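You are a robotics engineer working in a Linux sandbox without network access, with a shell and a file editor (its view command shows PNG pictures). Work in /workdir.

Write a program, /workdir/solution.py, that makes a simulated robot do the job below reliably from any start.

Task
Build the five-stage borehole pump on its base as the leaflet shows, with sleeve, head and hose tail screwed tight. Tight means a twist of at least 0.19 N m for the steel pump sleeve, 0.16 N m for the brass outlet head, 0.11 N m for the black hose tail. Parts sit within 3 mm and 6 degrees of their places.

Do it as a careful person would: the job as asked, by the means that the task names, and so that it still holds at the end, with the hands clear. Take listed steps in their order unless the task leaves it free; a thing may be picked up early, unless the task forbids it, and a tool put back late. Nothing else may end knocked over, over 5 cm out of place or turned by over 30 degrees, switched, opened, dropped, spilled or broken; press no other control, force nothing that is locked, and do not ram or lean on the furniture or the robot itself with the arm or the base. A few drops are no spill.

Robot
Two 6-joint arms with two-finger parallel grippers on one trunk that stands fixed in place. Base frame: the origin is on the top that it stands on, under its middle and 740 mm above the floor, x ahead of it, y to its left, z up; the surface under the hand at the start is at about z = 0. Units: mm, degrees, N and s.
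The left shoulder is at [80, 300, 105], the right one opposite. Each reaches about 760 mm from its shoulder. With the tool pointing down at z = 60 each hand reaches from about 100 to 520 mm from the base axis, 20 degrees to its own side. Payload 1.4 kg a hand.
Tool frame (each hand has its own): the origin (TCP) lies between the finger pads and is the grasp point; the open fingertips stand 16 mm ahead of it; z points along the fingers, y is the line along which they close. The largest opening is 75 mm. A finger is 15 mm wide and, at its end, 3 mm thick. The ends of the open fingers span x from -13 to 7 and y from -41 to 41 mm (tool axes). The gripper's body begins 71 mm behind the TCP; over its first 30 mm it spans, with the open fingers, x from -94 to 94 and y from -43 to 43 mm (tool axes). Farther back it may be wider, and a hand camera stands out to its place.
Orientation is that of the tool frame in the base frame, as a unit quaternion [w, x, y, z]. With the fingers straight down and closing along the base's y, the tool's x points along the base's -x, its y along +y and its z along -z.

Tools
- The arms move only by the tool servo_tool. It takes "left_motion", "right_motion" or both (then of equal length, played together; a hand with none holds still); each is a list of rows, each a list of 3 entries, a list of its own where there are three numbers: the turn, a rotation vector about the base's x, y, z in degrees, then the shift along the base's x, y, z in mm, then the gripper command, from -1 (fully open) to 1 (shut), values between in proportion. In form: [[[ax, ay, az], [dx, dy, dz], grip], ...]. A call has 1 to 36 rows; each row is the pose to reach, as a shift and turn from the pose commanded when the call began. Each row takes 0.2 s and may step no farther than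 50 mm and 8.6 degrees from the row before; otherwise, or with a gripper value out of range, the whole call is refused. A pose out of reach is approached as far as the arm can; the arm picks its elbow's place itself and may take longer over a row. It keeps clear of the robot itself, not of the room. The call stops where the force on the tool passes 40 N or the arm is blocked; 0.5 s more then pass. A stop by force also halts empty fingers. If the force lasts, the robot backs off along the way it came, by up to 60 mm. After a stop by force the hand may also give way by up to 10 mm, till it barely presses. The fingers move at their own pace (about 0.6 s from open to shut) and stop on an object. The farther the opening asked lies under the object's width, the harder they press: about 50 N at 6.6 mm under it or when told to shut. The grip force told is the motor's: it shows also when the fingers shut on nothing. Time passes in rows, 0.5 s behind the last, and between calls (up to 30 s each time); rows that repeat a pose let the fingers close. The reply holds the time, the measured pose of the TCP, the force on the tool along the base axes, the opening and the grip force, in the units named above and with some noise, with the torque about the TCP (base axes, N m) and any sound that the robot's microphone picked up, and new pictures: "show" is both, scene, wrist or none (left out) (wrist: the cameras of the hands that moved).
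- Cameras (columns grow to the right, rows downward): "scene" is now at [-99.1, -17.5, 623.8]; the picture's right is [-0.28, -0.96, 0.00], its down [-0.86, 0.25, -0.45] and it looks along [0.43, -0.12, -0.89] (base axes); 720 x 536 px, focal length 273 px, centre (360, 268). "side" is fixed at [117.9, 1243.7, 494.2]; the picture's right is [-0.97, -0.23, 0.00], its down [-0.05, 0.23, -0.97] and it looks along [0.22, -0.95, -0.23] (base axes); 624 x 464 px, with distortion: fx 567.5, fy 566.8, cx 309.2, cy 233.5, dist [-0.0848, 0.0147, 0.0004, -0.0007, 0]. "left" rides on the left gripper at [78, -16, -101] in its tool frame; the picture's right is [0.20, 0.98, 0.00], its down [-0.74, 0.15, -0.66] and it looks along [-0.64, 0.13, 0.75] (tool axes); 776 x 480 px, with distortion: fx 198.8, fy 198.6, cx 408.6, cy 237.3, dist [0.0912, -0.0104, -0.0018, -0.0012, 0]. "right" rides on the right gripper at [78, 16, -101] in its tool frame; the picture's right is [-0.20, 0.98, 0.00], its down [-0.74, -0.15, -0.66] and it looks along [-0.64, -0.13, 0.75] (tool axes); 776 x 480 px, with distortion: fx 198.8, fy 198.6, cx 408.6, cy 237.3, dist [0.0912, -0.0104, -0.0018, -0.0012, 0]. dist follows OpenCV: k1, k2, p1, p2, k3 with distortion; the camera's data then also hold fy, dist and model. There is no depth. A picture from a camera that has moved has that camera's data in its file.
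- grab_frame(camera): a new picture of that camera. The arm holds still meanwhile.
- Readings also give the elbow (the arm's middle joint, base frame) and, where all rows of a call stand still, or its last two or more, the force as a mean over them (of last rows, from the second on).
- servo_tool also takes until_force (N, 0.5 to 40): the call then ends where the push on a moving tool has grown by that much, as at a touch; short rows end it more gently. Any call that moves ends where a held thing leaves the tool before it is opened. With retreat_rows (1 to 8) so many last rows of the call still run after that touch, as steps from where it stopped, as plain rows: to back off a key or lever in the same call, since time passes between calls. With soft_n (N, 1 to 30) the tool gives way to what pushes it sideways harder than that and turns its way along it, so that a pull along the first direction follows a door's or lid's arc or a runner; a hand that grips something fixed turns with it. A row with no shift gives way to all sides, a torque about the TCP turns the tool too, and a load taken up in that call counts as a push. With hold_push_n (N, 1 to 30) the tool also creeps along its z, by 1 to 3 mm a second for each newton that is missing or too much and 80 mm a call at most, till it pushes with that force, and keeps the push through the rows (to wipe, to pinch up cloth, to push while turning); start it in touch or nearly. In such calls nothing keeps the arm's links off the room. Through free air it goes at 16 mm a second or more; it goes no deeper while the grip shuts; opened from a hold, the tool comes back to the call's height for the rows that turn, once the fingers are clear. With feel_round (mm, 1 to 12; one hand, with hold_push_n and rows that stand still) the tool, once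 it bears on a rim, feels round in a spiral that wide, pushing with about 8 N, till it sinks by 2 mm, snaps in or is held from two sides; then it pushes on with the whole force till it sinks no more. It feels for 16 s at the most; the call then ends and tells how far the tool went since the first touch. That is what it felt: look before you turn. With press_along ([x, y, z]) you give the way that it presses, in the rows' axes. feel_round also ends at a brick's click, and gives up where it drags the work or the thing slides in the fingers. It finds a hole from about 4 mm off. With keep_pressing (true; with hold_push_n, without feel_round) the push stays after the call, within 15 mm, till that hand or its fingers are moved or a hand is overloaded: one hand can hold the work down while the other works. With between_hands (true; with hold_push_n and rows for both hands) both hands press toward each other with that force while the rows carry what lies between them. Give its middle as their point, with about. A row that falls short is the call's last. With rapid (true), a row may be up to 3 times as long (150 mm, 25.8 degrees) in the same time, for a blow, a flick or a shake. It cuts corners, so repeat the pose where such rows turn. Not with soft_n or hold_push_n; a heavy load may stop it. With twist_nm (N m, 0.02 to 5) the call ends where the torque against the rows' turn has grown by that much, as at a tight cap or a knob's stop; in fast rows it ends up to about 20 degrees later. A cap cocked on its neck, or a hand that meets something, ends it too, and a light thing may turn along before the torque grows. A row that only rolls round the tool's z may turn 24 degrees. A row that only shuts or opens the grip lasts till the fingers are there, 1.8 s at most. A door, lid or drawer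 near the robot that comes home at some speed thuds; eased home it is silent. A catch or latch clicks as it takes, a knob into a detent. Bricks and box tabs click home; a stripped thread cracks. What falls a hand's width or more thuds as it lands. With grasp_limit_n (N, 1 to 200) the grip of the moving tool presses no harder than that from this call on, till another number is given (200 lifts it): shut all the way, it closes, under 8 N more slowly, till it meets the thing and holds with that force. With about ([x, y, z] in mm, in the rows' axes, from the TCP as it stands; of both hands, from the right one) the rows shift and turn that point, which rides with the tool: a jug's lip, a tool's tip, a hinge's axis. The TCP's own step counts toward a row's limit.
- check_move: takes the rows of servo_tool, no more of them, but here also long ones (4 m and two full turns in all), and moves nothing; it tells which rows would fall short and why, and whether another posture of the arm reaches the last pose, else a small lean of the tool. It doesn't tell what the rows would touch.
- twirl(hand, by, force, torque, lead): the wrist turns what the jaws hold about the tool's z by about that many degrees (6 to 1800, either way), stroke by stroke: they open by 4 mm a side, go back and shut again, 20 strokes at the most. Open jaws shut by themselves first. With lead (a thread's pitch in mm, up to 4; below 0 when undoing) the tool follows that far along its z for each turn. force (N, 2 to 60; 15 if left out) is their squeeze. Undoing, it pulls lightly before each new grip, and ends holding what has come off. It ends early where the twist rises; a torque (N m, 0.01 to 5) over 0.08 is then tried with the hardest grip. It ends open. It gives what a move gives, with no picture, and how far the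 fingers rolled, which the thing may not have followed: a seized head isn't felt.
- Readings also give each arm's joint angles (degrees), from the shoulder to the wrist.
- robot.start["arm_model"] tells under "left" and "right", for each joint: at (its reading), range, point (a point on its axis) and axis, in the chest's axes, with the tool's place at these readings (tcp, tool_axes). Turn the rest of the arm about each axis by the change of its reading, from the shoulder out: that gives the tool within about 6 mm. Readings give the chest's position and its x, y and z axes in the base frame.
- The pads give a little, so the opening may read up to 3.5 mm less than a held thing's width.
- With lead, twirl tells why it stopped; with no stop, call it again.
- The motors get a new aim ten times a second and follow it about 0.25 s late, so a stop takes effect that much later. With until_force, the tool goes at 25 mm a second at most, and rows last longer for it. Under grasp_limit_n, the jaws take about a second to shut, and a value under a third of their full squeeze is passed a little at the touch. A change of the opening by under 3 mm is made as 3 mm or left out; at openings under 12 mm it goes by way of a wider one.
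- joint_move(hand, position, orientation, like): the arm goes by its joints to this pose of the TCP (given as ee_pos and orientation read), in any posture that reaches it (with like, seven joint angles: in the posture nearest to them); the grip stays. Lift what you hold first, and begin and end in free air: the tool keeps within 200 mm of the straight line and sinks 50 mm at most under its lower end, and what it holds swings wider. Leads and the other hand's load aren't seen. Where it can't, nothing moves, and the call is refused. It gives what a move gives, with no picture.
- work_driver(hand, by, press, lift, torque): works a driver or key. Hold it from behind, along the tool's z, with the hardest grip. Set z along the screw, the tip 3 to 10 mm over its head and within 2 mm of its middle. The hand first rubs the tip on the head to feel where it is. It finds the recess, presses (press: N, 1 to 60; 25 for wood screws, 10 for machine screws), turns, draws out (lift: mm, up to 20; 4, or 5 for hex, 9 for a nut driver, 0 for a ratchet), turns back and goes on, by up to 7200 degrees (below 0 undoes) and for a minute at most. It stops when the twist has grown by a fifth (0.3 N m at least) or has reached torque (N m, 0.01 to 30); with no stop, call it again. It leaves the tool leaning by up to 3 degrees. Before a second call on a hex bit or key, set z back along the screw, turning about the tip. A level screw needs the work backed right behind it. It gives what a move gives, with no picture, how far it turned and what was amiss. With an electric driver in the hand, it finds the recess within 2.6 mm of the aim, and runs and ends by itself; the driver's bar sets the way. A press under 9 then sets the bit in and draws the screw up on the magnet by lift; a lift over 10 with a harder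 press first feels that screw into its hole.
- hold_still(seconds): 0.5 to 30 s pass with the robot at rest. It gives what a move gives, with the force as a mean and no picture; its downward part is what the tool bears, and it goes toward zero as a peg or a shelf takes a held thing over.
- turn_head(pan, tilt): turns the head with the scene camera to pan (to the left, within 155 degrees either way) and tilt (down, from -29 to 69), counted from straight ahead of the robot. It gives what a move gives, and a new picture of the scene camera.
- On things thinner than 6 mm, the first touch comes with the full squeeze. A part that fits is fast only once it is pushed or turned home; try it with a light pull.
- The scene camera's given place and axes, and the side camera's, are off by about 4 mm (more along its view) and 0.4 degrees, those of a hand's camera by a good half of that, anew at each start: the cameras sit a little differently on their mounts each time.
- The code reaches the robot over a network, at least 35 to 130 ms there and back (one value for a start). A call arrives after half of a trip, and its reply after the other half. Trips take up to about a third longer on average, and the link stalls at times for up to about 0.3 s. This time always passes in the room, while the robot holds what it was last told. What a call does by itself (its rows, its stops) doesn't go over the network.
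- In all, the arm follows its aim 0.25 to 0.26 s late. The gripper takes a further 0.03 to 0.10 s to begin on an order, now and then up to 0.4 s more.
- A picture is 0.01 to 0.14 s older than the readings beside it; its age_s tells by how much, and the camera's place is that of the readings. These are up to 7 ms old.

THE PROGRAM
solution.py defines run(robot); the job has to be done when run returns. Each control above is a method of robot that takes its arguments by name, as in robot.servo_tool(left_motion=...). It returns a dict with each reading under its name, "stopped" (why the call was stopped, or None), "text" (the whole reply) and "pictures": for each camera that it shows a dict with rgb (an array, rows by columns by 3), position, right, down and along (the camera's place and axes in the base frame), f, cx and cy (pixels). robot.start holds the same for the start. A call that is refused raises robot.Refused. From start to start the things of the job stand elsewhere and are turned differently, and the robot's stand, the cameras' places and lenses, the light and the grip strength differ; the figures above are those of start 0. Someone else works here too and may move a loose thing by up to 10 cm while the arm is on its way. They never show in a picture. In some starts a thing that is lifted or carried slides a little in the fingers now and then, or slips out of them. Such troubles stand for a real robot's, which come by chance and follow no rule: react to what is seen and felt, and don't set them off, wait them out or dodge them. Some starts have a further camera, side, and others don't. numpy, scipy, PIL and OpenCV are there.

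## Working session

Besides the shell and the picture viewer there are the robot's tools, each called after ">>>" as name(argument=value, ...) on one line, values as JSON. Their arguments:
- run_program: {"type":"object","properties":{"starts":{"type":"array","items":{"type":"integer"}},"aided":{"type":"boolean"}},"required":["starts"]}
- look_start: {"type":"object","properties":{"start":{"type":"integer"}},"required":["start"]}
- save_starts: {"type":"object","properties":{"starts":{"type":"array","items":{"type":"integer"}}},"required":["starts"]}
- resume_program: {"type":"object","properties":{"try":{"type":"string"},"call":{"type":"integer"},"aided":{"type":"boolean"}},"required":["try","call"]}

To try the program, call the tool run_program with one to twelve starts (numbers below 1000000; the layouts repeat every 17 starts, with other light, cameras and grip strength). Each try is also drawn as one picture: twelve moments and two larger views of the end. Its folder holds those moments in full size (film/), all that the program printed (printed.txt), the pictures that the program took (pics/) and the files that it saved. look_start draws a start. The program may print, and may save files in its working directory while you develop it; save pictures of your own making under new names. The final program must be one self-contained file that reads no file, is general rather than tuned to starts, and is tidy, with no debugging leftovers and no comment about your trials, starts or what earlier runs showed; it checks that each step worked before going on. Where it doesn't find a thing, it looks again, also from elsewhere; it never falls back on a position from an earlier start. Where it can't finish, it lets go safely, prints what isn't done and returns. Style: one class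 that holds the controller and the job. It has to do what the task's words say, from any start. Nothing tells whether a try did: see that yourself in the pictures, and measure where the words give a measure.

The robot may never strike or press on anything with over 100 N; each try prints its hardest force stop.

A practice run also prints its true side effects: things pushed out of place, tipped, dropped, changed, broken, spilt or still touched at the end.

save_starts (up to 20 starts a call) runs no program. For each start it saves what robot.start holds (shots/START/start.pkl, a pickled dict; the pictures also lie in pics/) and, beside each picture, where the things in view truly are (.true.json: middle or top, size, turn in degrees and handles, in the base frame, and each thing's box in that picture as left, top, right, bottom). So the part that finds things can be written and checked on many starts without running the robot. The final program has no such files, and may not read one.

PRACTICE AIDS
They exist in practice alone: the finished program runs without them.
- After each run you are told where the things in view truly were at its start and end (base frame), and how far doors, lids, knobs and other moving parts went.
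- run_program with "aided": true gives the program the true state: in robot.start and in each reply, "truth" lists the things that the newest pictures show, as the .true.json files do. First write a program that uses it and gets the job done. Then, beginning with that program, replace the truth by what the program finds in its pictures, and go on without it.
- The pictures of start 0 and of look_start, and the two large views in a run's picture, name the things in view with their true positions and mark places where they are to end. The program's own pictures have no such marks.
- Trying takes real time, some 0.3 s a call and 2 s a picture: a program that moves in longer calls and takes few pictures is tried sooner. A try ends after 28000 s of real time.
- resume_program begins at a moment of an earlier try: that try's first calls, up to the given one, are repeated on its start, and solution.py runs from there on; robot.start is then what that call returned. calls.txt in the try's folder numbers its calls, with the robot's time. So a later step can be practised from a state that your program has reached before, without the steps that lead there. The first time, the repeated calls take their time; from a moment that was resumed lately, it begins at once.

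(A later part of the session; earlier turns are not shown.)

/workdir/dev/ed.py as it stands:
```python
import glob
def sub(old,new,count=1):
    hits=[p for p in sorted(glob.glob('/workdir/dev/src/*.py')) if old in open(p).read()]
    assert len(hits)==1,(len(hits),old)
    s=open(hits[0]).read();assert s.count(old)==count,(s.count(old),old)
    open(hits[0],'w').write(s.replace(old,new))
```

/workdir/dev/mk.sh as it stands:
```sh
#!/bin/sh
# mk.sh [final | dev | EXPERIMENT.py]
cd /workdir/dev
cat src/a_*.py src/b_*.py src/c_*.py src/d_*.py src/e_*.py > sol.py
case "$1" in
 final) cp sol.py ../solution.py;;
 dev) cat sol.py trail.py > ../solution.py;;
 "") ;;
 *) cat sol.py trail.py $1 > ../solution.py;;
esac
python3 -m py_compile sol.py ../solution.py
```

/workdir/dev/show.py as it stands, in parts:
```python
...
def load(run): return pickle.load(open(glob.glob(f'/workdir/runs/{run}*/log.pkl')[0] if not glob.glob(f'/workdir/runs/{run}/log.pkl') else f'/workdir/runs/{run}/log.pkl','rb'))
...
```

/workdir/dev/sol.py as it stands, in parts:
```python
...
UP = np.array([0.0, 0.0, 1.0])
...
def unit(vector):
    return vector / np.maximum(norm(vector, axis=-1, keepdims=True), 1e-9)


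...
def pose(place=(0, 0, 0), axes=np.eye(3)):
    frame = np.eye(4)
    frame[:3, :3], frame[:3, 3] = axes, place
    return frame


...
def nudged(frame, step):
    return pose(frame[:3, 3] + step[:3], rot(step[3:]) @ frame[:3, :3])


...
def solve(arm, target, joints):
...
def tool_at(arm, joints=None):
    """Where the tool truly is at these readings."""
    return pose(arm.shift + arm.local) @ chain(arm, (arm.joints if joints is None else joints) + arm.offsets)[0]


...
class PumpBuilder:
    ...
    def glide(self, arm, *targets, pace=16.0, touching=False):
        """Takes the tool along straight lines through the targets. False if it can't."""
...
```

```bash
cd /workdir/runs/033_start346; grep -v stroke out.txt | cut -c1-190
```

```text
resumed /workdir/runs/030_start346/state_636_1368.90.pkl 1368.9
[636 1369s v-1 f-1] ===== 13 head  REVERSED
[643 1383s v0 f0]    undo hold [-0.  -0.4 60.6] 59.6
[649 1400s v0 f0]    undo hold [-0.7  0.7 60.1] 59.6
[654 1417s v0 f0]    undo hold [ 0.7 -0.1 61.4] 59.5
[659 1433s v0 f0]    undo hold [ 1.6 -0.4 62.4] 59.4
[665 1450s v0 f0]    undo hold [ 1.  -0.3 63.4] 59.5
[670 1467s v0 f0]    undo hold [ 1.2 -0.2 63.5] 59.4
[675 1483s v0 f0]    undo hold [-0.  -0.  62.7] 59.5
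[680 1499s v0 f0]    undo hold [-0.1 -0.1 64. ] 59.5
[686 1517s v0 f0]    undo hold [ 0.9 -0.5 64.9] 59.6
[691 1533s v0 f0]    undo hold [ 0.6  0.1 65.1] 59.5
[697 1554s v0 f0]    undo hold [ 1.  -0.4 64.9] 59.5
[699 1567s v0 f0]   unscrewed r [-5.9 -0.3 93.7] tilt [ 2.2 -0.6] F [ 2.6  0.1 -2.2] o 59.5
[711 1608s v6 f12]   draw_off True r [ -0.3   0.8 193.9] tilt [ 0.2 -0.1] F [-1.  -1.  -4.3] o 59.5
[719 1632s v7 f13]  SET DOWN sleeve [360. 120.  30.] t90 b-18 s2.00
[719 1632s v7 f13] ===== 11 spider DOUBT 
[724 1646s v9 f17]   INSPECT [ 0.8 -0.2  0.2 -0.5 -0. ] 3.0 TRUE spid [370.0, -70.0] [167.0, 179.0] y-8.0 t0
[724 1646s v9 f17] ===== 12 sleeve  
[727 1658s v10 f17]  pick l h90 c40 sleeve [361. 118.  30.] t90 b160 s1.52
[747 1709s v18 f29]   enter True calls 4 rim 177.3 l [ -0.8  -0.6 163.5] tilt [0.1 0.2] F [-0.1 -0.6 -1.8] o 59.6
[755 1720s v20 f33]   inspect [-0.4  0.3  0.6 -1.2  0.8] 3.0 TRUE slee [370.0, -70.0] [67.0, 194.0] y-101.0 t0
[755 1720s v20 f33] ===== 13 tighten  
[860 1941s v21 f34]   screwed sleeve right 3.0111111111111106
[860 1941s v21 f34] ===== 13 head  
[862 1945s v22 f34]  pick r h44 c20 head [ 432. -338.   19.] t0 b0 s1.54
[876 1969s v27 f41]    sight r [  2.2   1.8 199.4] tilt [0.1 0. ] F [ 0.3  0.8 -1.7] o 59.2 TRUE head [371.0, -67.0] [201.0, 239.0] y-159.0 t0
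[879 1973s v29 f45]    sight r [  1.3   0.6 193.7] tilt [-0.4  0.1] F [ 0.7  0.4 -1.1] o 59.2 TRUE head [371.0, -69.0] [195.0, 234.0] y-159.0 t1
[882 1975s v31 f49]    sight r [  0.9   0.5 193.9] tilt [-0.6 -0.2] F [ 0.7  0.7 -3.5] o 59.2 TRUE head [371.0, -69.0] [195.0, 234.0] y-159.0 t1
[885 1978s v33 f53]    sight r [ -0.6   0.4 192. ] tilt [-0.1 -0.1] F [-1.7 -0.4 -4.4] o 59.2 TRUE head [370.0, -70.0] [194.0, 232.0] y-159.0 t0
[888 1981s v35 f57]    sight r [ -0.1   0.2 184.6] tilt [ 0.3 -0.1] F [ 1.  -1.6 -2.4] o 59.2 TRUE head [370.0, -70.0] [186.0, 224.0] y-162.0 t0
[888 1981s v35 f57]   enter True calls 12 rim 187.5 r [ -0.1   0.2 184.6] tilt [ 0.3 -0.1] F [ 1.  -1.6 -2.4] o 59.2
[892 1986s v37 f62]   inspect [-0.2  0.1  0.5 -0.2  0.2] 3.0 TRUE head [370.0, -70.0] [186.0, 224.0] y-162.0 t0
[892 1986s v37 f62] ===== 14 tighten  
[1004 2211s v38 f63]   screwed head right 3.0277777777777772
[1004 2211s v38 f63] ===== 14 valve  
[1006 2216s v39 f63]  pick r h40 c17 valve [ 326. -374.   13.] t0 b0 s1.66
[1024 2244s v46 f74]   enter True calls 4 rim 218.0 r [ -0.2   0.8 206.7] tilt [-0.   0.1] F [ 1.3 -0.6  1.3] o 10.4
[1028 2248s v48 f78]   inspect [-0.6  0.1 -0.1 -0.   0.2] 3.0 TRUE valv [370.0, -70.0] [208.0, 234.0] y-99.0 t0
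[1028 2248s v48 f78] ===== 15 tail  
[1031 2255s v49 f78]  pick r h44 c20 tail [ 457. -228.   23.] t0 b0 s1.40
[1045 2277s v54 f85]    sight r [  2.5   2.3 239.6] tilt [ 0.3 -0.2] F [0.6 0.1 1.3] o 23.6 TRUE tail [371.0, -67.0] [241.0, 287.0] y35.0 t1
[1049 2281s v56 f89]    sight r [ -0.1  -1.7 222.1] tilt [-0.3  0.1] F [ 0.8 -0.6  1.1] o 23.6 TRUE tail [371.0, -71.0] [223.0, 270.0] y34.0 t1
[1052 2284s v58 f93]    sight r [ -2.2  -1.4 219.9] tilt [ 0.6 -0.1] F [-1.7  0.1 -2.5] o 23.6 TRUE tail [369.0, -72.0] [221.0, 267.0] y34.0 t0
[1055 2286s v60 f97]    sight r [  0.6  -0.2 226.5] tilt [-0.4  0. ] F [-0.7 -0.5 -1.6] o 23.6 TRUE tail [370.0, -70.0] [227.0, 274.0] y35.0 t1
[1058 2290s v62 f101]    sight r [ -0.3   0.  212.1] tilt [ 0.3 -0. ] F [ 2.  -0.2  1.7] o 23.6 TRUE tail [370.0, -70.0] [213.0, 259.0] y35.0 t0
[1058 2290s v62 f101]   enter True calls 12 rim 218.0 r [ -0.3   0.  212.1] tilt [ 0.3 -0. ] F [ 2.  -0.2  1.7] o 23.6
[1062 2295s v64 f105]   inspect [-0.4  0.   1.2 -0.1  0.3] 3.0 TRUE tail [370.0, -70.0] [213.0, 259.0] y35.0 t0
[1062 2295s v64 f105] ===== 16 tighten  
[1170 2513s v65 f106]   screwed tail right 3.0333333333333328
The pump is built.
sim 2521 real 1519 cpu 105
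```

View /workdir/runs/033_start346/film.png

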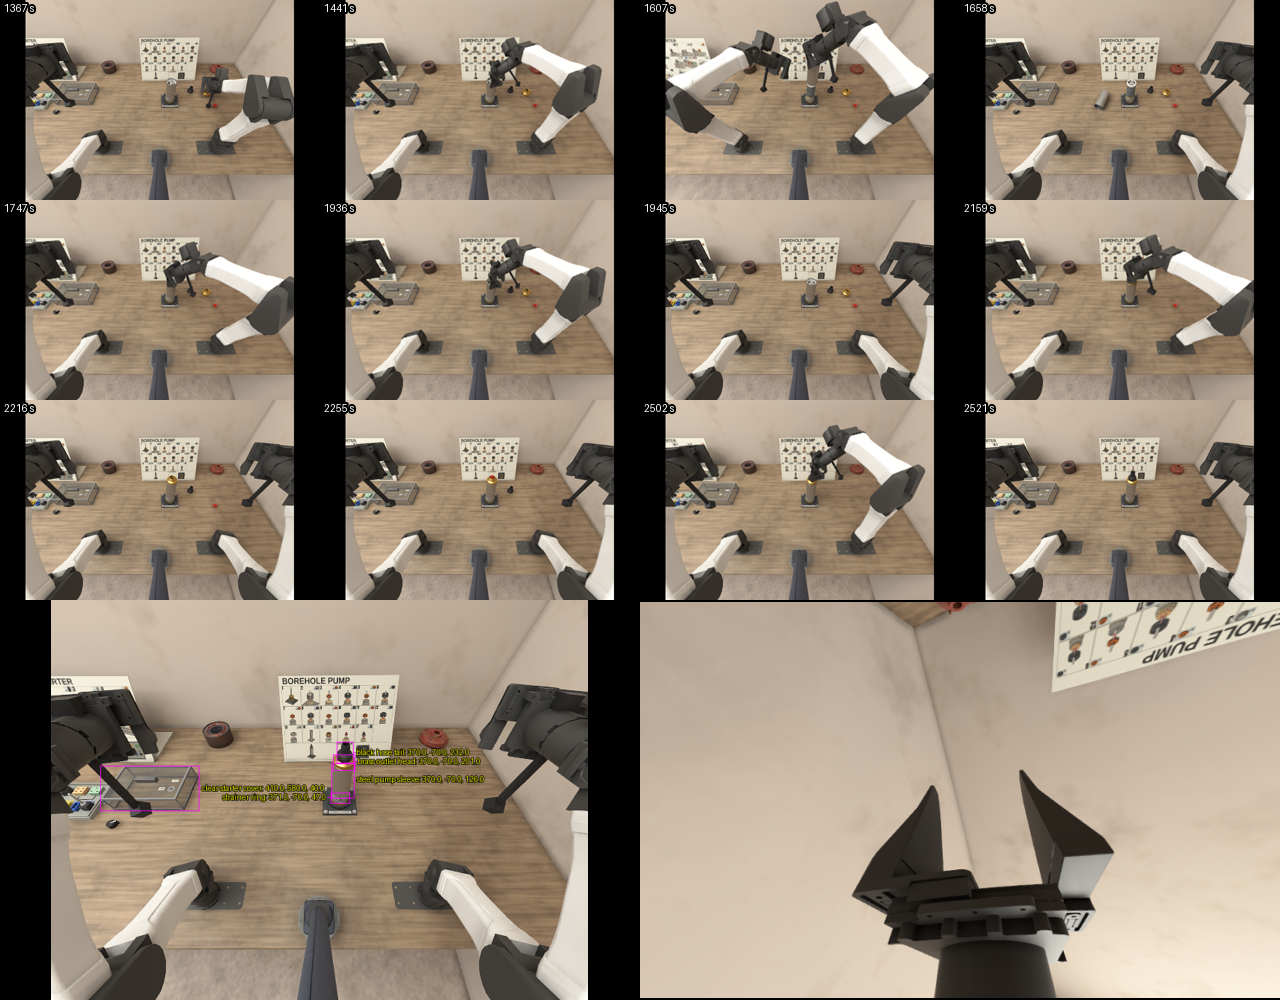

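```bash
cd /workdir/runs/030_start356; grep -n -B6 -A6 "GLIDE FAILED" out.txt | cut -c1-170 | head -50; cat /workdir/dev/lst.py; cd /workdir/dev; python3 lst.py 030_start356 452 464 | cut -c1-220
```

```text
48-[398 830s v150 f220]  pick r h40 c27 spider [110.  88.   6.] t0 b0 s1.76
49-[424 899s v162 f240]   enter True calls 10 rim 177.3 r [ -1.5   1.1 165.8] tilt [ 0.3 -0.1] F [ 1.1 -0.4  1.9] o 52.8
50-[428 903s v164 f244]   inspect [-0.2  0.2  0.2 -0.  -0.2] 3.0 
51-[428 903s v164 f244] ===== 12 sleeve  
52-[431 916s v165 f244]  pick l h100 c53 sleeve [485. 133.  30.] t90 b120 s1.51
53-[453 969s v173 f256]   enter True calls 4 rim 177.3 l [ -1.7   0.5 162.5] tilt [0.4 0. ] F [-0.2 -0.7 -1.4] o 59.7
54:[458 977s v173 f256] GLIDE FAILED back_off
55:[458 977s v173 f256] GLIDE FAILED back_off
56:[458 977s v173 f256] GLIDE FAILED back_off
57:[458 977s v173 f256] GLIDE FAILED back_off
58-[460 977s v175 f260]   inspect [-0.2  0.3  1.9 -0.5  1. ] 3.0 
59-[460 977s v175 f260] ===== 13 tighten  
60-[474 1015s v176 f261]    stroke 100 tw 0.00 [ 0.6 -3.7 63.8]
61-[482 1031s v176 f261]    stroke 100 tw 0.00 [ 0.7 -2.3 64.7]
62-[489 1046s v176 f261]    stroke 100 tw 0.00 [-2.1  0.  64.4]
63-[496 1061s v176 f261]    stroke 100 tw 0.00 [-3.4  1.4 63.7]
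"""lst.py RUN FROMCALL TOCALL : calls, views and finds"""
import sys
from show import *
import __main__
L=load(sys.argv[1]);a,b=int(sys.argv[2]),int(sys.argv[3])
for n in range(a,min(b,len(L['calls']))+1):
    name,k,o=L['calls'][n-1]
    if name=='servo_tool':
        for h in('left','right'):
            if h+'_motion' in k: print(n,h[0],len(k[h+'_motion']),'g',round(k[h+'_motion'][-1][2],2),o[h+'_ee_pos'],[round(x,1) for x in o[h+'_joint angles'] ],'F',o[h+'_force'],o[h+'_moment'],'o',o[h+'_opening'],o['stopped'] or '')
    elif name!='grab_frame': print(n,name,k)
    for i,v in enumerate(L['views']):
        if v['call']==n:
            print(n,'view',i,v['cam'],' | '.join(f"f{j} {'fing' if f['model'].fixed is not None else f['model'].shown[-1][0][:5]} {f['res'].score:.2f} {offset(f['res'].frame,f['prior'])[:5].round(1)}" for j,f in enumerate(L['finds']) if f['view']==i))
452 view 173 right f255 sleev 0.86 [ 1.   0.8 -1.5  0.6 -0.5] | f256 spide 0.69 [ 1.9  1.  -1.4 -0.7  0.7]
453 l 9 g 1.0 [362.4, -114.9, 242.9] [54.7, 7.8, 0.0, 128.1, -58.9, 93.1, 1.9] F [-0.7, -0.3, -1.4] [0.04, 0.0, -0.05] o 59.7 
454 l 7 g 1.0 [362.6, -115.9, 215.9] [54.8, 11.9, 0.0, 130.8, -65.8, 93.0, 1.9] F [-0.8, 1.6, -1.5] [0.1, 0.07, 0.02] o 59.7 
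455 l 7 g 1.0 [362.3, -116.3, 185.1] [54.8, 16.7, 0.0, 133.2, -72.4, 93.1, 1.9] F [0.0, -0.6, -1.9] [-0.01, 0.02, 0.01] o 59.7 
456 l 7 g 1.0 [361.9, -116.4, 157.3] [54.9, 22.3, 0.0, 134.9, -80.0, 93.0, 1.9] F [0.0, -0.5, -1.5] [0.02, 0.01, 0.01] o 59.7 
457 l 3 g 1.0 [361.7, -116.4, 149.6] [55.0, 23.6, 0.0, 135.2, -81.5, 93.3, 1.9] F [-0.9, 0.7, -1.6] [0.02, -0.03, -0.04] o 59.7 
458 l 3 g -1.0 [361.5, -115.5, 161.7] [54.9, 23.6, 0.0, 135.2, -84.3, 93.2, 2.0] F [0.5, -0.3, 0.3] [-0.03, 0.0, 0.05] o 74.6 
459 view 174 left f257 sleev 0.56 [-1.5  1.9  1.7 -0.7  0.4] | f258 spide 0.49 [ 1.4 -1.2  0.3 -0.1  0.1]
460 view 175 right f259 sleev 0.80 [-0.6 -0.5 -1.1 -1.3  1.4] | f260 spide 0.76 [-1.1 -0.8 -1.  -0.3  0.1]
461 r 8 g -1.0 [263.6, -353.4, 361.2] [-13.6, -44.8, 0.0, 99.3, 55.1, 91.5, 0.3] F [-0.1, 0.6, -2.3] [0.0, -0.05, -0.04] o 74.6 
462 l 23 g -1.0 [265.3, 353.3, 369.8] [-14.4, -44.7, 0.0, 98.7, 53.9, 90.2, 0.0] F [-0.3, -1.5, -1.5] [-0.04, -0.02, 0.0] o 74.6 
463 r 19 g -1.0 [362.1, -173.9, 180.5] [8.2, 0.2, 0.0, 96.3, 66.8, 48.1, -64.1] F [-1.4, -0.9, -1.4] [-0.01, 0.01, -0.06] o 74.6 
464 view 176 right f261 sleev 0.76 [ 0.2  2.2  1.  -0.8 -0.3]
```

```bash
cd /workdir/dev; cat > t66.py <<'E'
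import pickle,glob,sys,numpy as np
import sol
from sol import *
st,n=pickle.load(open(glob.glob('/workdir/runs/030_start356/state_460_*')[0],'rb'))
d=PumpBuilder.__new__(PumpBuilder);d.__dict__.update(st)
arm=d.arms[0];print(arm.limits,arm.joints,arm.offsets)
tool=tool_at(arm);back, across = -unit(tool[:3, 2] * [1, 1, 0]), tool[:3, 1]
for rise,lean in ((14, 0), (10, 6), (6, 12), (6, 20),(40,0),(70,0),(40,10),(100,0)):
    j=arm.joints;out=[]
    for s in np.linspace(0,1,6)[1:]:
        j=solve(arm,pose(-arm.shift)@nudged(tool,s*np.r_[UP*rise+back*70,-across*lean]),j+arm.offsets)-arm.offsets;out.append(j[3].round(1))
    print(rise,lean,out)
E
OMP_NUM_THREADS=1 python3 t66.py
```

```text
[[-148.  173.]
 [ -88.  118.]
 [   2.  175.]
 [ -88.   88.]
 [   2.  178.]
 [-118.  118.]] [ 54.94067472  23.62665219 135.24273262 -84.34507504  93.246105
   1.94647154] [-0.19162645  0.62017281  0.13718373  1.86735999 -1.42691111 -2.16430944]
14 0 [np.float64(-85.1), np.float64(-85.8), np.float64(-86.2), np.float64(-86.5), np.float64(-86.5)]
10 6 [np.float64(-87.8), np.float64(-91.3), np.float64(-94.8), np.float64(-98.4), np.float64(-102.0)]
6 12 [np.float64(-90.5), np.float64(-96.7), np.float64(-103.1), np.float64(-109.7), np.float64(-116.4)]
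6 20 [np.float64(-93.7), np.float64(-103.1), np.float64(-112.6), np.float64(-122.0), np.float64(-131.1)]
40 0 [np.float64(-83.8), np.float64(-82.9), np.float64(-81.7), np.float64(-80.0), np.float64(-77.9)]
70 0 [np.float64(-82.2), np.float64(-79.6), np.float64(-76.4), np.float64(-72.7), np.float64(-68.4)]
40 10 [np.float64(-87.9), np.float64(-91.4), np.float64(-94.9), np.float64(-98.2), np.float64(-101.4)]
100 0 [np.float64(-80.7), np.float64(-76.3), np.float64(-71.2), np.float64(-65.5), np.float64(-59.4)]
```

```bash
cd /workdir/dev; cp -r src old/src_4; python3 - <<'E'
from ed import sub
sub("""        for rise, lean in ((14, 0), (10, 6), (6, 12), (6, 20)):
            first, last = np.r_[UP * 4 + back * 20, -across * lean / 4], np.r_[UP * rise + back * 70, -across * lean]
            if self.glide(arm, nudged(tool, first), nudged(tool, last)):
""","""        for rise, lean in ((14, 0), (10, 6), (6, 12), (6, 20), (50, 0)):
            first = np.r_[UP * max(4, rise / 4) + back * 20, -across * lean / 4]
            if self.glide(arm, nudged(tool, first), nudged(tool, np.r_[UP * rise + back * 70, -across * lean])):
""")
sub("and tries < 24:","and tries < 30:")
E
./mk.sh dev
```

```text
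(no output)
```

>>> run_program(starts=[357,358,359,360,362,363,365,367,368,370,372,373], aided=false)

```text
start 357: the program ran to its end; ended at 2119 s after 924 calls; force stops 0; side effects: none; picture: runs/034_start357/film.png
truly, at the start (base frame, mm): strainer ring middle [620.0, 354.0, 15.0], turned -159.0 degrees; orange stage impeller middle [477.0, -60.0, 9.0], turned 16.0 degrees; grey diffuser middle [241.0, -212.0, 10.0], turned -24.0 degrees; orange stage impeller middle [331.0, 183.0, 9.0], turned 170.0 degrees; grey diffuser middle [384.0, -138.0, 10.0], turned -103.0 degrees; orange stage impeller middle [370.0, 257.0, 9.0], turned 167.0 degrees; grey diffuser middle [352.0, -476.0, 10.0], turned 175.0 degrees; orange stage impeller middle [376.0, 111.0, 9.0], turned -81.0 degrees; grey diffuser middle [408.0, -392.0, 10.0], turned -75.0 degrees; orange stage impeller middle [299.0, 82.0, 9.0], turned -155.0 degrees; grey diffuser middle [466.0, -256.0, 10.0], turned 17.0 degrees; white bearing spider middle [515.0, 268.0, 6.0], turned -93.0 degrees; red check valve middle [322.0, -351.0, 13.0], turned -140.0 degrees; steel pump sleeve middle [240.0, -19.0, 30.0], turned -163.0 degrees; brass outlet head middle [466.0, 57.0, 19.0], turned -85.0 degrees; black hose tail middle [215.0, -310.0, 23.0], turned -154.0 degrees
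truly, at the end (base frame, mm): strainer ring middle [369.0, -20.0, 47.0], turned 144.0 degrees; orange stage impeller middle [370.0, -20.0, 81.0], turned 30.0 degrees; grey diffuser middle [370.0, -19.0, 138.0], turned 36.0 degrees; orange stage impeller middle [370.0, -20.0, 100.0], turned 146.0 degrees; grey diffuser middle [370.0, -19.0, 119.0], turned -70.0 degrees; orange stage impeller middle [370.0, -20.0, 138.0], turned 150.0 degrees; grey diffuser middle [370.0, -20.0, 157.0], turned -72.0 degrees; orange stage impeller middle [370.0, -20.0, 157.0], turned -94.0 degrees; grey diffuser middle [370.0, -20.0, 81.0], turned -13.0 degrees; grey diffuser middle [370.0, -20.0, 100.0], turned 59.0 degrees; white bearing spider middle [370.0, -20.0, 173.0], turned -140.0 degrees; red check valve middle [370.0, -21.0, 221.0], turned -58.0 degrees; steel pump sleeve middle [370.0, -20.0, 126.0], turned 135.0 degrees; brass outlet head middle [370.0, -20.0, 201.0], turned -99.0 degrees; black hose tail middle [370.0, -20.0, 232.0], turned 179.0 degrees

start 358: the program ran to its end; ended at 1996 s after 864 calls; force stops 0; side effects: none; picture: runs/034_start358/film.png
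truly, at the start (base frame, mm): strainer ring middle [464.0, 290.0, 15.0], turned -83.0 degrees; orange stage impeller middle [485.0, 35.0, 9.0], turned -45.0 degrees; grey diffuser middle [232.0, -266.0, 10.0], turned -111.0 degrees; orange stage impeller middle [370.0, 104.0, 9.0], turned 154.0 degrees; grey diffuser middle [175.0, -23.0, 10.0], turned -11.0 degrees; orange stage impeller middle [302.0, -108.0, 9.0], turned 78.0 degrees; grey diffuser middle [498.0, -317.0, 10.0], turned -125.0 degrees; orange stage impeller middle [485.0, 123.0, 9.0], turned -124.0 degrees; grey diffuser middle [272.0, 20.0, 10.0], turned 105.0 degrees; orange stage impeller middle [484.0, 394.0, 9.0], turned 130.0 degrees; grey diffuser middle [479.0, -51.0, 10.0], turned -15.0 degrees; white bearing spider middle [354.0, 201.0, 6.0], turned -171.0 degrees; red check valve middle [185.0, -118.0, 13.0], turned -46.0 degrees; steel pump sleeve middle [359.0, 363.0, 30.0], turned 35.0 degrees; brass outlet head middle [436.0, -198.0, 19.0], turned 67.0 degrees; black hose tail middle [422.0, -280.0, 23.0], turned 93.0 degrees
truly, at the end (base frame, mm): strainer ring middle [370.0, -20.0, 47.0], turned -156.0 degrees; grey diffuser middle [370.0, -20.0, 157.0], turned -104.0 degrees; grey diffuser middle [370.0, -19.0, 100.0], turned -39.0 degrees; orange stage impeller middle [370.0, -20.0, 119.0], turned 91.0 degrees; grey diffuser middle [370.0, -20.0, 119.0], turned -62.0 degrees; orange stage impeller middle [370.0, -20.0, 81.0], turned -150.0 degrees; grey diffuser middle [369.0, -20.0, 138.0], turned 88.0 degrees; orange stage impeller middle [370.0, -20.0, 157.0], turned 30.0 degrees; grey diffuser middle [370.0, -20.0, 81.0], turned -73.0 degrees; white bearing spider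 middle [370.0, -20.0, 173.0], turned 163.0 degrees; red check valve middle [370.0, -21.0, 221.0], turned -23.0 degrees; steel pump sleeve middle [370.0, -20.0, 126.0], turned 133.0 degrees; brass outlet head middle [370.0, -20.0, 201.0], turned 108.0 degrees; black hose tail middle [370.0, -20.0, 232.0], turned 135.0 degrees

start 359: the program ran to its end; ended at 2077 s after 910 calls; force stops 0; side effects: none; picture: runs/034_start359/film.png
truly, at the start (base frame, mm): strainer ring middle [576.0, 360.0, 15.0], turned 161.0 degrees; orange stage impeller middle [291.0, 51.0, 9.0], turned 86.0 degrees; grey diffuser middle [133.0, -34.0, 10.0], turned 129.0 degrees; orange stage impeller middle [239.0, 161.0, 9.0], turned -136.0 degrees; grey diffuser middle [220.0, 22.0, 10.0], turned 4.0 degrees; orange stage impeller middle [447.0, 434.0, 9.0], turned -129.0 degrees; grey diffuser middle [269.0, -322.0, 10.0], turned -27.0 degrees; orange stage impeller middle [165.0, 228.0, 9.0], turned -177.0 degrees; grey diffuser middle [401.0, -176.0, 10.0], turned -44.0 degrees; orange stage impeller middle [355.0, 341.0, 9.0], turned 2.0 degrees; grey diffuser middle [467.0, -441.0, 10.0], turned -140.0 degrees; white bearing spider middle [438.0, 235.0, 6.0], turned -152.0 degrees; red check valve middle [345.0, -99.0, 13.0], turned 158.0 degrees; steel pump sleeve middle [456.0, 92.0, 30.0], turned 29.0 degrees; brass outlet head middle [498.0, -126.0, 19.0], turned -112.0 degrees; black hose tail middle [492.0, -233.0, 23.0], turned -129.0 degrees
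truly, at the end (base frame, mm): strainer ring middle [370.0, -20.0, 47.0], turned 126.0 degrees; orange stage impeller middle [370.0, -20.0, 100.0], turned 92.0 degrees; orange stage impeller middle [370.0, -20.0, 138.0], turned -150.0 degrees; grey diffuser middle [370.0, -20.0, 100.0], turned 20.0 degrees; orange stage impeller middle [370.0, -20.0, 119.0], turned 150.0 degrees; grey diffuser middle [369.0, -20.0, 138.0], turned 46.0 degrees; orange stage impeller middle [370.0, -20.0, 157.0], turned 90.0 degrees; grey diffuser middle [370.0, -20.0, 81.0], turned -21.0 degrees; orange stage impeller middle [370.0, -20.0, 81.0], turned -30.0 degrees; grey diffuser middle [370.0, -20.0, 119.0], turned -77.0 degrees; white bearing spider middle [370.0, -20.0, 173.0], turned 175.0 degrees; red check valve middle [370.0, -21.0, 221.0], turned 113.0 degrees; steel pump sleeve middle [370.0, -20.0, 126.0], turned 144.0 degrees; brass outlet head middle [370.0, -20.0, 201.0], turned -85.0 degrees; black hose tail middle [370.0, -20.0, 232.0], turned -86.0 degrees; clear starter cover middle [410.0, 630.0, 40.0], turned -90.0 degrees

start 360: the program ran to its end; ended at 2044 s after 894 calls; force stops 0; side effects: none; picture: runs/034_start360/film.png
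truly, at the start (base frame, mm): strainer ring middle [345.0, 435.0, 15.0], turned -51.0 degrees; orange stage impeller middle [180.0, 3.0, 9.0], turned 101.0 degrees; grey diffuser middle [480.0, -197.0, 10.0], turned 80.0 degrees; orange stage impeller middle [274.0, 155.0, 9.0], turned -3.0 degrees; grey diffuser middle [384.0, -242.0, 10.0], turned -163.0 degrees; orange stage impeller middle [515.0, 158.0, 9.0], turned 142.0 degrees; grey diffuser middle [223.0, -110.0, 10.0], turned -56.0 degrees; orange stage impeller middle [523.0, 239.0, 9.0], turned -172.0 degrees; grey diffuser middle [482.0, -464.0, 10.0], turned 4.0 degrees; orange stage impeller middle [490.0, 65.0, 9.0], turned 157.0 degrees; grey diffuser middle [510.0, -314.0, 10.0], turned -106.0 degrees; white bearing spider middle [620.0, 324.0, 6.0], turned 96.0 degrees; red check valve middle [347.0, -316.0, 13.0], turned -41.0 degrees; steel pump sleeve middle [323.0, 277.0, 30.0], turned -140.0 degrees; brass outlet head middle [479.0, -89.0, 19.0], turned 168.0 degrees; black hose tail middle [259.0, -405.0, 23.0], turned -79.0 degrees
truly, at the end (base frame, mm): strainer ring middle [370.0, -20.0, 47.0], turned -128.0 degrees; orange stage impeller middle [370.0, -20.0, 100.0], turned 88.0 degrees; grey diffuser middle [371.0, -20.0, 81.0], turned 113.0 degrees; orange stage impeller middle [370.0, -20.0, 138.0], turned -30.0 degrees; grey diffuser middle [370.0, -19.0, 100.0], turned -130.0 degrees; orange stage impeller middle [370.0, -20.0, 119.0], turned 149.0 degrees; grey diffuser middle [370.0, -19.0, 119.0], turned -83.0 degrees; orange stage impeller middle [370.0, -20.0, 157.0], turned 150.0 degrees; grey diffuser middle [370.0, -19.0, 138.0], turned 67.0 degrees; orange stage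 impeller middle [370.0, -20.0, 81.0], turned 150.0 degrees; grey diffuser middle [370.0, -19.0, 157.0], turned -61.0 degrees; white bearing spider middle [370.0, -20.0, 173.0], turned 50.0 degrees; red check valve middle [370.0, -20.0, 221.0], turned 2.0 degrees; steel pump sleeve middle [370.0, -20.0, 126.0], turned 132.0 degrees; brass outlet head middle [370.0, -20.0, 201.0], turned 171.0 degrees; black hose tail middle [370.0, -20.0, 232.0], turned 12.0 degrees

start 362: the program ran to its end; ended at 2301 s after 1015 calls; force stops 1, the hardest at 40 N; side effects: none; picture: runs/034_start362/film.png
truly, at the start (base frame, mm): strainer ring middle [392.0, 376.0, 15.0], turned 9.0 degrees; orange stage impeller middle [211.0, 98.0, 9.0], turned -139.0 degrees; grey diffuser middle [253.0, -229.0, 10.0], turned -60.0 degrees; orange stage impeller middle [65.0, 126.0, 9.0], turned -40.0 degrees; grey diffuser middle [393.0, -108.0, 10.0], turned -83.0 degrees; orange stage impeller middle [249.0, -130.0, 9.0], turned -7.0 degrees; grey diffuser middle [279.0, -1.0, 10.0], turned -52.0 degrees; orange stage impeller middle [277.0, 180.0, 9.0], turned -39.0 degrees; grey diffuser middle [358.0, -235.0, 10.0], turned -156.0 degrees; orange stage impeller middle [360.0, 187.0, 9.0], turned -165.0 degrees; grey diffuser middle [464.0, -439.0, 10.0], turned 8.0 degrees; white bearing spider middle [379.0, 73.0, 6.0], turned 6.0 degrees; red check valve middle [483.0, -145.0, 13.0], turned -86.0 degrees; steel pump sleeve middle [463.0, 19.0, 30.0], turned 90.0 degrees; brass outlet head middle [453.0, 161.0, 19.0], turned 164.0 degrees; black hose tail middle [168.0, -153.0, 23.0], turned -12.0 degrees
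truly, at the end (base frame, mm): strainer ring middle [370.0, -21.0, 47.0], turned -58.0 degrees; orange stage impeller middle [370.0, -20.0, 119.0], turned -150.0 degrees; grey diffuser middle [370.0, -20.0, 138.0], turned -68.0 degrees; orange stage impeller middle [370.0, -20.0, 157.0], turned -150.0 degrees; grey diffuser middle [370.0, -20.0, 81.0], turned -143.0 degrees; orange stage impeller middle [370.0, -20.0, 81.0], turned 27.0 degrees; grey diffuser middle [371.0, -20.0, 157.0], turned -89.0 degrees; grey diffuser middle [370.0, -19.0, 119.0], turned -144.0 degrees; grey diffuser middle [371.0, -20.0, 100.0], turned 71.0 degrees; white bearing spider middle [370.0, -20.0, 173.0], turned 19.0 degrees; red check valve middle [370.0, -20.0, 221.0], turned -63.0 degrees; steel pump sleeve middle [370.0, -20.0, 126.0], turned 127.0 degrees; brass outlet head middle [370.0, -20.0, 201.0], turned 141.0 degrees; black hose tail middle [370.0, -20.0, 232.0], turned 22.0 degrees; clear starter cover middle [410.0, 630.0, 40.0], turned -90.0 degrees

start 363: the program ran to its end; ended at 2058 s after 885 calls; force stops 0; side effects: none; picture: runs/034_start363/film.png
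truly, at the start (base frame, mm): strainer ring middle [505.0, 234.0, 15.0], turned 92.0 degrees; orange stage impeller middle [425.0, 181.0, 9.0], turned 169.0 degrees; grey diffuser middle [142.0, -190.0, 10.0], turned 176.0 degrees; orange stage impeller middle [392.0, 275.0, 9.0], turned 174.0 degrees; grey diffuser middle [372.0, -285.0, 10.0], turned -152.0 degrees; orange stage impeller middle [519.0, -144.0, 9.0], turned 62.0 degrees; grey diffuser middle [247.0, -90.0, 10.0], turned -58.0 degrees; orange stage impeller middle [500.0, 8.0, 9.0], turned -127.0 degrees; grey diffuser middle [332.0, -486.0, 10.0], turned 158.0 degrees; orange stage impeller middle [322.0, 332.0, 9.0], turned 52.0 degrees; grey diffuser middle [207.0, -272.0, 10.0], turned 5.0 degrees; white bearing spider middle [128.0, -40.0, 6.0], turned 113.0 degrees; red check valve middle [325.0, -375.0, 13.0], turned -155.0 degrees; steel pump sleeve middle [163.0, 170.0, 30.0], turned -122.0 degrees; brass outlet head middle [345.0, -176.0, 19.0], turned -147.0 degrees; black hose tail middle [457.0, -229.0, 23.0], turned 8.0 degrees
truly, at the end (base frame, mm): strainer ring middle [370.0, -71.0, 47.0], turned 52.0 degrees; orange stage impeller middle [370.0, -70.0, 157.0], turned 150.0 degrees; grey diffuser middle [370.0, -69.0, 157.0], turned -113.0 degrees; orange stage impeller middle [370.0, -70.0, 138.0], turned 147.0 degrees; grey diffuser middle [370.0, -70.0, 100.0], turned -135.0 degrees; grey diffuser middle [371.0, -70.0, 119.0], turned -48.0 degrees; grey diffuser middle [371.0, -70.0, 81.0], turned -136.0 degrees; orange stage impeller middle [370.0, -70.0, 119.0], turned 27.0 degrees; grey diffuser middle [370.0, -70.0, 138.0], turned 35.0 degrees; white bearing spider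 middle [370.0, -69.0, 173.0], turned 30.0 degrees; red check valve middle [369.0, -70.0, 221.0], turned -98.0 degrees; steel pump sleeve middle [370.0, -70.0, 126.0], turned 128.0 degrees; brass outlet head middle [370.0, -70.0, 201.0], turned -169.0 degrees; black hose tail middle [370.0, -70.0, 232.0], turned 34.0 degrees; clear starter cover middle [410.0, 580.0, 40.0], turned -90.0 degrees

start 365: the program ran to its end; ended at 2670 s after 1153 calls; force stops 0; side effects: none; picture: runs/034_start365/film.png
truly, at the start (base frame, mm): strainer ring middle [211.0, 340.0, 15.0], turned -90.0 degrees; orange stage impeller middle [342.0, -165.0, 9.0], turned -31.0 degrees; grey diffuser middle [242.0, 132.0, 10.0], turned 103.0 degrees; orange stage impeller middle [252.0, -112.0, 9.0], turned -167.0 degrees; grey diffuser middle [439.0, -388.0, 10.0], turned 63.0 degrees; orange stage impeller middle [575.0, 315.0, 9.0], turned 64.0 degrees; grey diffuser middle [198.0, 32.0, 10.0], turned 115.0 degrees; orange stage impeller middle [335.0, 215.0, 9.0], turned 107.0 degrees; grey diffuser middle [345.0, -248.0, 10.0], turned 4.0 degrees; orange stage impeller middle [292.0, 281.0, 9.0], turned -5.0 degrees; grey diffuser middle [237.0, -341.0, 10.0], turned 164.0 degrees; white bearing spider middle [437.0, 226.0, 6.0], turned -87.0 degrees; red check valve middle [539.0, -31.0, 13.0], turned 103.0 degrees; steel pump sleeve middle [418.0, 75.0, 30.0], turned -15.0 degrees; brass outlet head middle [465.0, -81.0, 19.0], turned 176.0 degrees; black hose tail middle [472.0, -191.0, 23.0], turned 105.0 degrees
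truly, at the end (base frame, mm): strainer ring middle [370.0, -20.0, 47.0], turned 137.0 degrees; orange stage impeller middle [370.0, -20.0, 81.0], turned -30.0 degrees; orange stage impeller middle [370.0, -20.0, 119.0], turned -151.0 degrees; grey diffuser middle [370.0, -21.0, 119.0], turned 113.0 degrees; orange stage impeller middle [370.0, -20.0, 157.0], turned 30.0 degrees; grey diffuser middle [370.0, -20.0, 100.0], turned 127.0 degrees; orange stage impeller middle [370.0, -20.0, 100.0], turned 90.0 degrees; grey diffuser middle [369.0, -20.0, 81.0], turned 34.0 degrees; orange stage impeller middle [370.0, -20.0, 138.0], turned -30.0 degrees; grey diffuser middle [370.0, -21.0, 157.0], turned -104.0 degrees; white bearing spider middle [370.0, -20.0, 173.0], turned -135.0 degrees; steel pump sleeve middle [370.0, -20.0, 126.0], turned -87.0 degrees; brass outlet head middle [370.0, -20.0, 201.0], turned -178.0 degrees; black hose tail middle [370.0, -20.0, 232.0], turned 127.0 degrees; clear starter cover middle [410.0, 630.0, 40.0], turned -90.0 degrees

start 367: the program ran to its end; ended at 1826 s after 742 calls; force stops 0; side effects: bore sleeve is still touched; picture: runs/034_start367/film.png
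truly, at the start (base frame, mm): strainer ring middle [432.0, 223.0, 15.0], turned 180.0 degrees; orange stage impeller middle [194.0, -96.0, 9.0], turned -2.0 degrees; grey diffuser middle [375.0, -97.0, 10.0], turned 55.0 degrees; orange stage impeller middle [345.0, 168.0, 9.0], turned 151.0 degrees; grey diffuser middle [502.0, -70.0, 10.0], turned -82.0 degrees; orange stage impeller middle [291.0, 71.0, 9.0], turned -180.0 degrees; grey diffuser middle [468.0, 46.0, 10.0], turned 12.0 degrees; orange stage impeller middle [186.0, 212.0, 9.0], turned -156.0 degrees; grey diffuser middle [475.0, 130.0, 10.0], turned -27.0 degrees; orange stage impeller middle [269.0, 282.0, 9.0], turned -29.0 degrees; grey diffuser middle [308.0, -234.0, 10.0], turned 123.0 degrees; white bearing spider middle [408.0, 489.0, 6.0], turned -94.0 degrees; red check valve middle [626.0, -147.0, 13.0], turned -6.0 degrees; steel pump sleeve middle [582.0, 451.0, 30.0], turned -86.0 degrees; brass outlet head middle [556.0, -321.0, 19.0], turned -81.0 degrees; black hose tail middle [438.0, -273.0, 23.0], turned 122.0 degrees
truly, at the end (base frame, mm): strainer ring middle [370.0, 80.0, 47.0], turned 165.0 degrees; orange stage impeller middle [370.0, 80.0, 100.0], turned 30.0 degrees; grey diffuser middle [369.0, 80.0, 157.0], turned 73.0 degrees; orange stage impeller middle [370.0, 80.0, 138.0], turned -150.0 degrees; grey diffuser middle [370.0, 81.0, 81.0], turned -81.0 degrees; orange stage impeller middle [370.0, 80.0, 157.0], turned 150.0 degrees; grey diffuser middle [369.0, 80.0, 119.0], turned -27.0 degrees; orange stage impeller middle [370.0, 80.0, 119.0], turned -90.0 degrees; grey diffuser middle [370.0, 80.0, 100.0], turned 2.0 degrees; orange stage impeller middle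 [370.0, 80.0, 81.0], turned -90.0 degrees; grey diffuser middle [369.0, 80.0, 138.0], turned 157.0 degrees; white bearing spider middle [370.0, 80.0, 173.0], turned 179.0 degrees; red check valve middle [626.0, -147.0, 13.0], turned -6.0 degrees; steel pump sleeve middle [369.0, 79.0, 258.0], turned 136.0 degrees; brass outlet head middle [395.0, 428.0, 19.0], turned 10.0 degrees; black hose tail middle [438.0, -273.0, 23.0], turned 122.0 degrees

start 368: the program ran to its end; ended at 2136 s after 927 calls; force stops 0; side effects: none; picture: runs/034_start368/film.png
truly, at the start (base frame, mm): strainer ring middle [488.0, 121.0, 15.0], turned -11.0 degrees; orange stage impeller middle [156.0, 13.0, 9.0], turned -5.0 degrees; grey diffuser middle [363.0, -165.0, 10.0], turned -115.0 degrees; orange stage impeller middle [270.0, 297.0, 9.0], turned -92.0 degrees; grey diffuser middle [196.0, -305.0, 10.0], turned -163.0 degrees; orange stage impeller middle [590.0, 291.0, 9.0], turned 19.0 degrees; grey diffuser middle [521.0, -350.0, 10.0], turned 84.0 degrees; orange stage impeller middle [392.0, 164.0, 9.0], turned 18.0 degrees; grey diffuser middle [249.0, -76.0, 10.0], turned 179.0 degrees; orange stage impeller middle [220.0, 149.0, 9.0], turned 12.0 degrees; grey diffuser middle [467.0, -435.0, 10.0], turned -157.0 degrees; white bearing spider middle [291.0, 64.0, 6.0], turned 34.0 degrees; red check valve middle [145.0, -129.0, 13.0], turned 0.0 degrees; steel pump sleeve middle [438.0, 312.0, 30.0], turned 124.0 degrees; brass outlet head middle [333.0, -285.0, 19.0], turned 140.0 degrees; black hose tail middle [500.0, -144.0, 23.0], turned -62.0 degrees
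truly, at the end (base frame, mm): strainer ring middle [370.0, -20.0, 47.0], turned -40.0 degrees; orange stage impeller middle [370.0, -20.0, 81.0], turned 30.0 degrees; grey diffuser middle [370.0, -21.0, 81.0], turned -91.0 degrees; orange stage impeller middle [370.0, -20.0, 157.0], turned -150.0 degrees; grey diffuser middle [369.0, -19.0, 157.0], turned -80.0 degrees; orange stage impeller middle [370.0, -20.0, 138.0], turned -33.0 degrees; grey diffuser middle [370.0, -20.0, 138.0], turned 117.0 degrees; orange stage impeller middle [370.0, -20.0, 100.0], turned 28.0 degrees; grey diffuser middle [371.0, -20.0, 100.0], turned 161.0 degrees; grey diffuser middle [371.0, -20.0, 119.0], turned -94.0 degrees; white bearing spider middle [370.0, -20.0, 173.0], turned 26.0 degrees; red check valve middle [370.0, -19.0, 221.0], turned 32.0 degrees; steel pump sleeve middle [370.0, -20.0, 126.0], turned 134.0 degrees; brass outlet head middle [370.0, -20.0, 201.0], turned -178.0 degrees; black hose tail middle [370.0, -20.0, 232.0], turned -39.0 degrees

start 370: the program ran to its end; ended at 2387 s after 978 calls; force stops 0; side effects: none; picture: runs/034_start370/film.png
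truly, at the start (base frame, mm): strainer ring middle [556.0, 288.0, 15.0], turned 163.0 degrees; orange stage impeller middle [179.0, 251.0, 9.0], turned -101.0 degrees; grey diffuser middle [366.0, -206.0, 10.0], turned -85.0 degrees; orange stage impeller middle [333.0, 430.0, 9.0], turned -9.0 degrees; grey diffuser middle [470.0, -413.0, 10.0], turned -14.0 degrees; orange stage impeller middle [281.0, -84.0, 9.0], turned -81.0 degrees; grey diffuser middle [529.0, -272.0, 10.0], turned 118.0 degrees; orange stage impeller middle [326.0, 138.0, 9.0], turned -67.0 degrees; grey diffuser middle [463.0, -117.0, 10.0], turned 111.0 degrees; orange stage impeller middle [289.0, 49.0, 9.0], turned -142.0 degrees; grey diffuser middle [195.0, -304.0, 10.0], turned -157.0 degrees; white bearing spider middle [456.0, 150.0, 6.0], turned 7.0 degrees; red check valve middle [374.0, -100.0, 13.0], turned 115.0 degrees; steel pump sleeve middle [135.0, 89.0, 30.0], turned 33.0 degrees; brass outlet head middle [154.0, -28.0, 19.0], turned 59.0 degrees; black hose tail middle [340.0, -421.0, 23.0], turned -91.0 degrees
truly, at the end (base frame, mm): strainer ring middle [370.0, -20.0, 47.0], turned 145.0 degrees; orange stage impeller middle [370.0, -20.0, 157.0], turned -152.0 degrees; grey diffuser middle [370.0, -20.0, 100.0], turned -63.0 degrees; orange stage impeller middle [370.0, -20.0, 119.0], turned -91.0 degrees; grey diffuser middle [370.0, -19.0, 119.0], turned 49.0 degrees; orange stage impeller middle [370.0, -20.0, 81.0], turned -90.0 degrees; grey diffuser middle [370.0, -19.0, 138.0], turned 161.0 degrees; orange stage impeller middle [370.0, -20.0, 100.0], turned -91.0 degrees; grey diffuser middle [371.0, -20.0, 81.0], turned 133.0 degrees; orange stage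 impeller middle [370.0, -20.0, 138.0], turned -149.0 degrees; grey diffuser middle [370.0, -20.0, 157.0], turned -58.0 degrees; white bearing spider middle [370.0, -20.0, 173.0], turned -20.0 degrees; red check valve middle [370.0, -20.0, 221.0], turned 67.0 degrees; steel pump sleeve middle [370.0, -20.0, 126.0], turned 150.0 degrees; brass outlet head middle [370.0, -20.0, 201.0], turned 92.0 degrees; black hose tail middle [370.0, -20.0, 232.0], turned -19.0 degrees

start 372: the program ran to its end; ended at 4206 s after 2074 calls; force stops 0; side effects: none; picture: runs/034_start372/film.png
truly, at the start (base frame, mm): strainer ring middle [427.0, 145.0, 15.0], turned -122.0 degrees; orange stage impeller middle [267.0, -319.0, 9.0], turned -136.0 degrees; grey diffuser middle [244.0, -159.0, 10.0], turned 33.0 degrees; orange stage impeller middle [132.0, 35.0, 9.0], turned 91.0 degrees; grey diffuser middle [142.0, -442.0, 10.0], turned 149.0 degrees; orange stage impeller middle [617.0, 96.0, 9.0], turned -175.0 degrees; grey diffuser middle [485.0, -396.0, 10.0], turned -70.0 degrees; orange stage impeller middle [458.0, -282.0, 9.0], turned -3.0 degrees; grey diffuser middle [536.0, -574.0, 10.0], turned 166.0 degrees; orange stage impeller middle [282.0, 196.0, 9.0], turned 58.0 degrees; grey diffuser middle [422.0, -583.0, 10.0], turned -37.0 degrees; white bearing spider middle [319.0, 19.0, 6.0], turned -170.0 degrees; red check valve middle [412.0, -380.0, 13.0], turned 158.0 degrees; steel pump sleeve middle [456.0, -98.0, 30.0], turned -133.0 degrees; brass outlet head middle [342.0, -488.0, 19.0], turned -75.0 degrees; black hose tail middle [341.0, -304.0, 23.0], turned -75.0 degrees
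truly, at the end (base frame, mm): strainer ring middle [370.0, -220.0, 47.0], turned -158.0 degrees; orange stage impeller middle [370.0, -220.0, 100.0], turned -90.0 degrees; grey diffuser middle [370.0, -220.0, 100.0], turned -32.0 degrees; orange stage impeller middle [370.0, -220.0, 119.0], turned 30.0 degrees; grey diffuser middle [370.0, -220.0, 157.0], turned -69.0 degrees; orange stage impeller middle [370.0, -220.0, 157.0], turned 90.0 degrees; grey diffuser middle [370.0, -220.0, 81.0], turned -54.0 degrees; grey diffuser middle [370.0, -220.0, 119.0], turned -176.0 degrees; orange stage impeller middle [370.0, -220.0, 138.0], turned 30.0 degrees; grey diffuser middle [370.0, -220.0, 138.0], turned -13.0 degrees; white bearing spider middle [369.0, -220.0, 173.0], turned 120.0 degrees; steel pump sleeve middle [370.0, -220.0, 126.0], turned 156.0 degrees; brass outlet head middle [370.0, -220.0, 201.0], turned 51.0 degrees; black hose tail middle [370.0, -220.0, 232.0], turned -121.0 degrees; clear starter cover middle [410.0, 430.0, 40.0], turned -90.0 degrees

start 373: the program ran to its end; ended at 2744 s after 1189 calls; force stops 0; side effects: none; picture: runs/034_start373/film.png
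truly, at the start (base frame, mm): strainer ring middle [482.0, 264.0, 15.0], turned 19.0 degrees; orange stage impeller middle [320.0, 3.0, 9.0], turned 88.0 degrees; grey diffuser middle [172.0, -177.0, 10.0], turned -89.0 degrees; orange stage impeller middle [275.0, -96.0, 9.0], turned -171.0 degrees; grey diffuser middle [375.0, -338.0, 10.0], turned 176.0 degrees; orange stage impeller middle [297.0, -213.0, 9.0], turned 79.0 degrees; grey diffuser middle [180.0, -23.0, 10.0], turned 135.0 degrees; orange stage impeller middle [493.0, -39.0, 9.0], turned -72.0 degrees; grey diffuser middle [399.0, -28.0, 10.0], turned -41.0 degrees; orange stage impeller middle [336.0, 116.0, 9.0], turned -126.0 degrees; grey diffuser middle [213.0, -371.0, 10.0], turned -88.0 degrees; white bearing spider middle [108.0, 85.0, 6.0], turned -9.0 degrees; red check valve middle [445.0, -123.0, 13.0], turned -34.0 degrees; steel pump sleeve middle [481.0, 130.0, 30.0], turned 121.0 degrees; brass outlet head middle [308.0, -542.0, 19.0], turned -176.0 degrees; black hose tail middle [491.0, -273.0, 23.0], turned -111.0 degrees
truly, at the end (base frame, mm): strainer ring middle [370.0, -119.0, 47.0], turned 22.0 degrees; orange stage impeller middle [370.0, -120.0, 119.0], turned 84.0 degrees; grey diffuser middle [369.0, -120.0, 138.0], turned -67.0 degrees; orange stage impeller middle [370.0, -120.0, 100.0], turned -153.0 degrees; grey diffuser middle [370.0, -120.0, 119.0], turned -150.0 degrees; orange stage impeller middle [370.0, -120.0, 157.0], turned 29.0 degrees; grey diffuser middle [370.0, -119.0, 100.0], turned 89.0 degrees; orange stage impeller middle [370.0, -120.0, 81.0], turned -30.0 degrees; grey diffuser middle [369.0, -120.0, 81.0], turned 4.0 degrees; orange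 stage impeller middle [370.0, -120.0, 138.0], turned -153.0 degrees; grey diffuser middle [369.0, -120.0, 157.0], turned -7.0 degrees; white bearing spider middle [370.0, -119.0, 173.0], turned -127.0 degrees; red check valve middle [369.0, -120.0, 221.0], turned 18.0 degrees; steel pump sleeve middle [370.0, -120.0, 126.0], turned -105.0 degrees; brass outlet head middle [370.0, -120.0, 201.0], turned -101.0 degrees; black hose tail middle [370.0, -120.0, 232.0], turned -81.0 degrees
```

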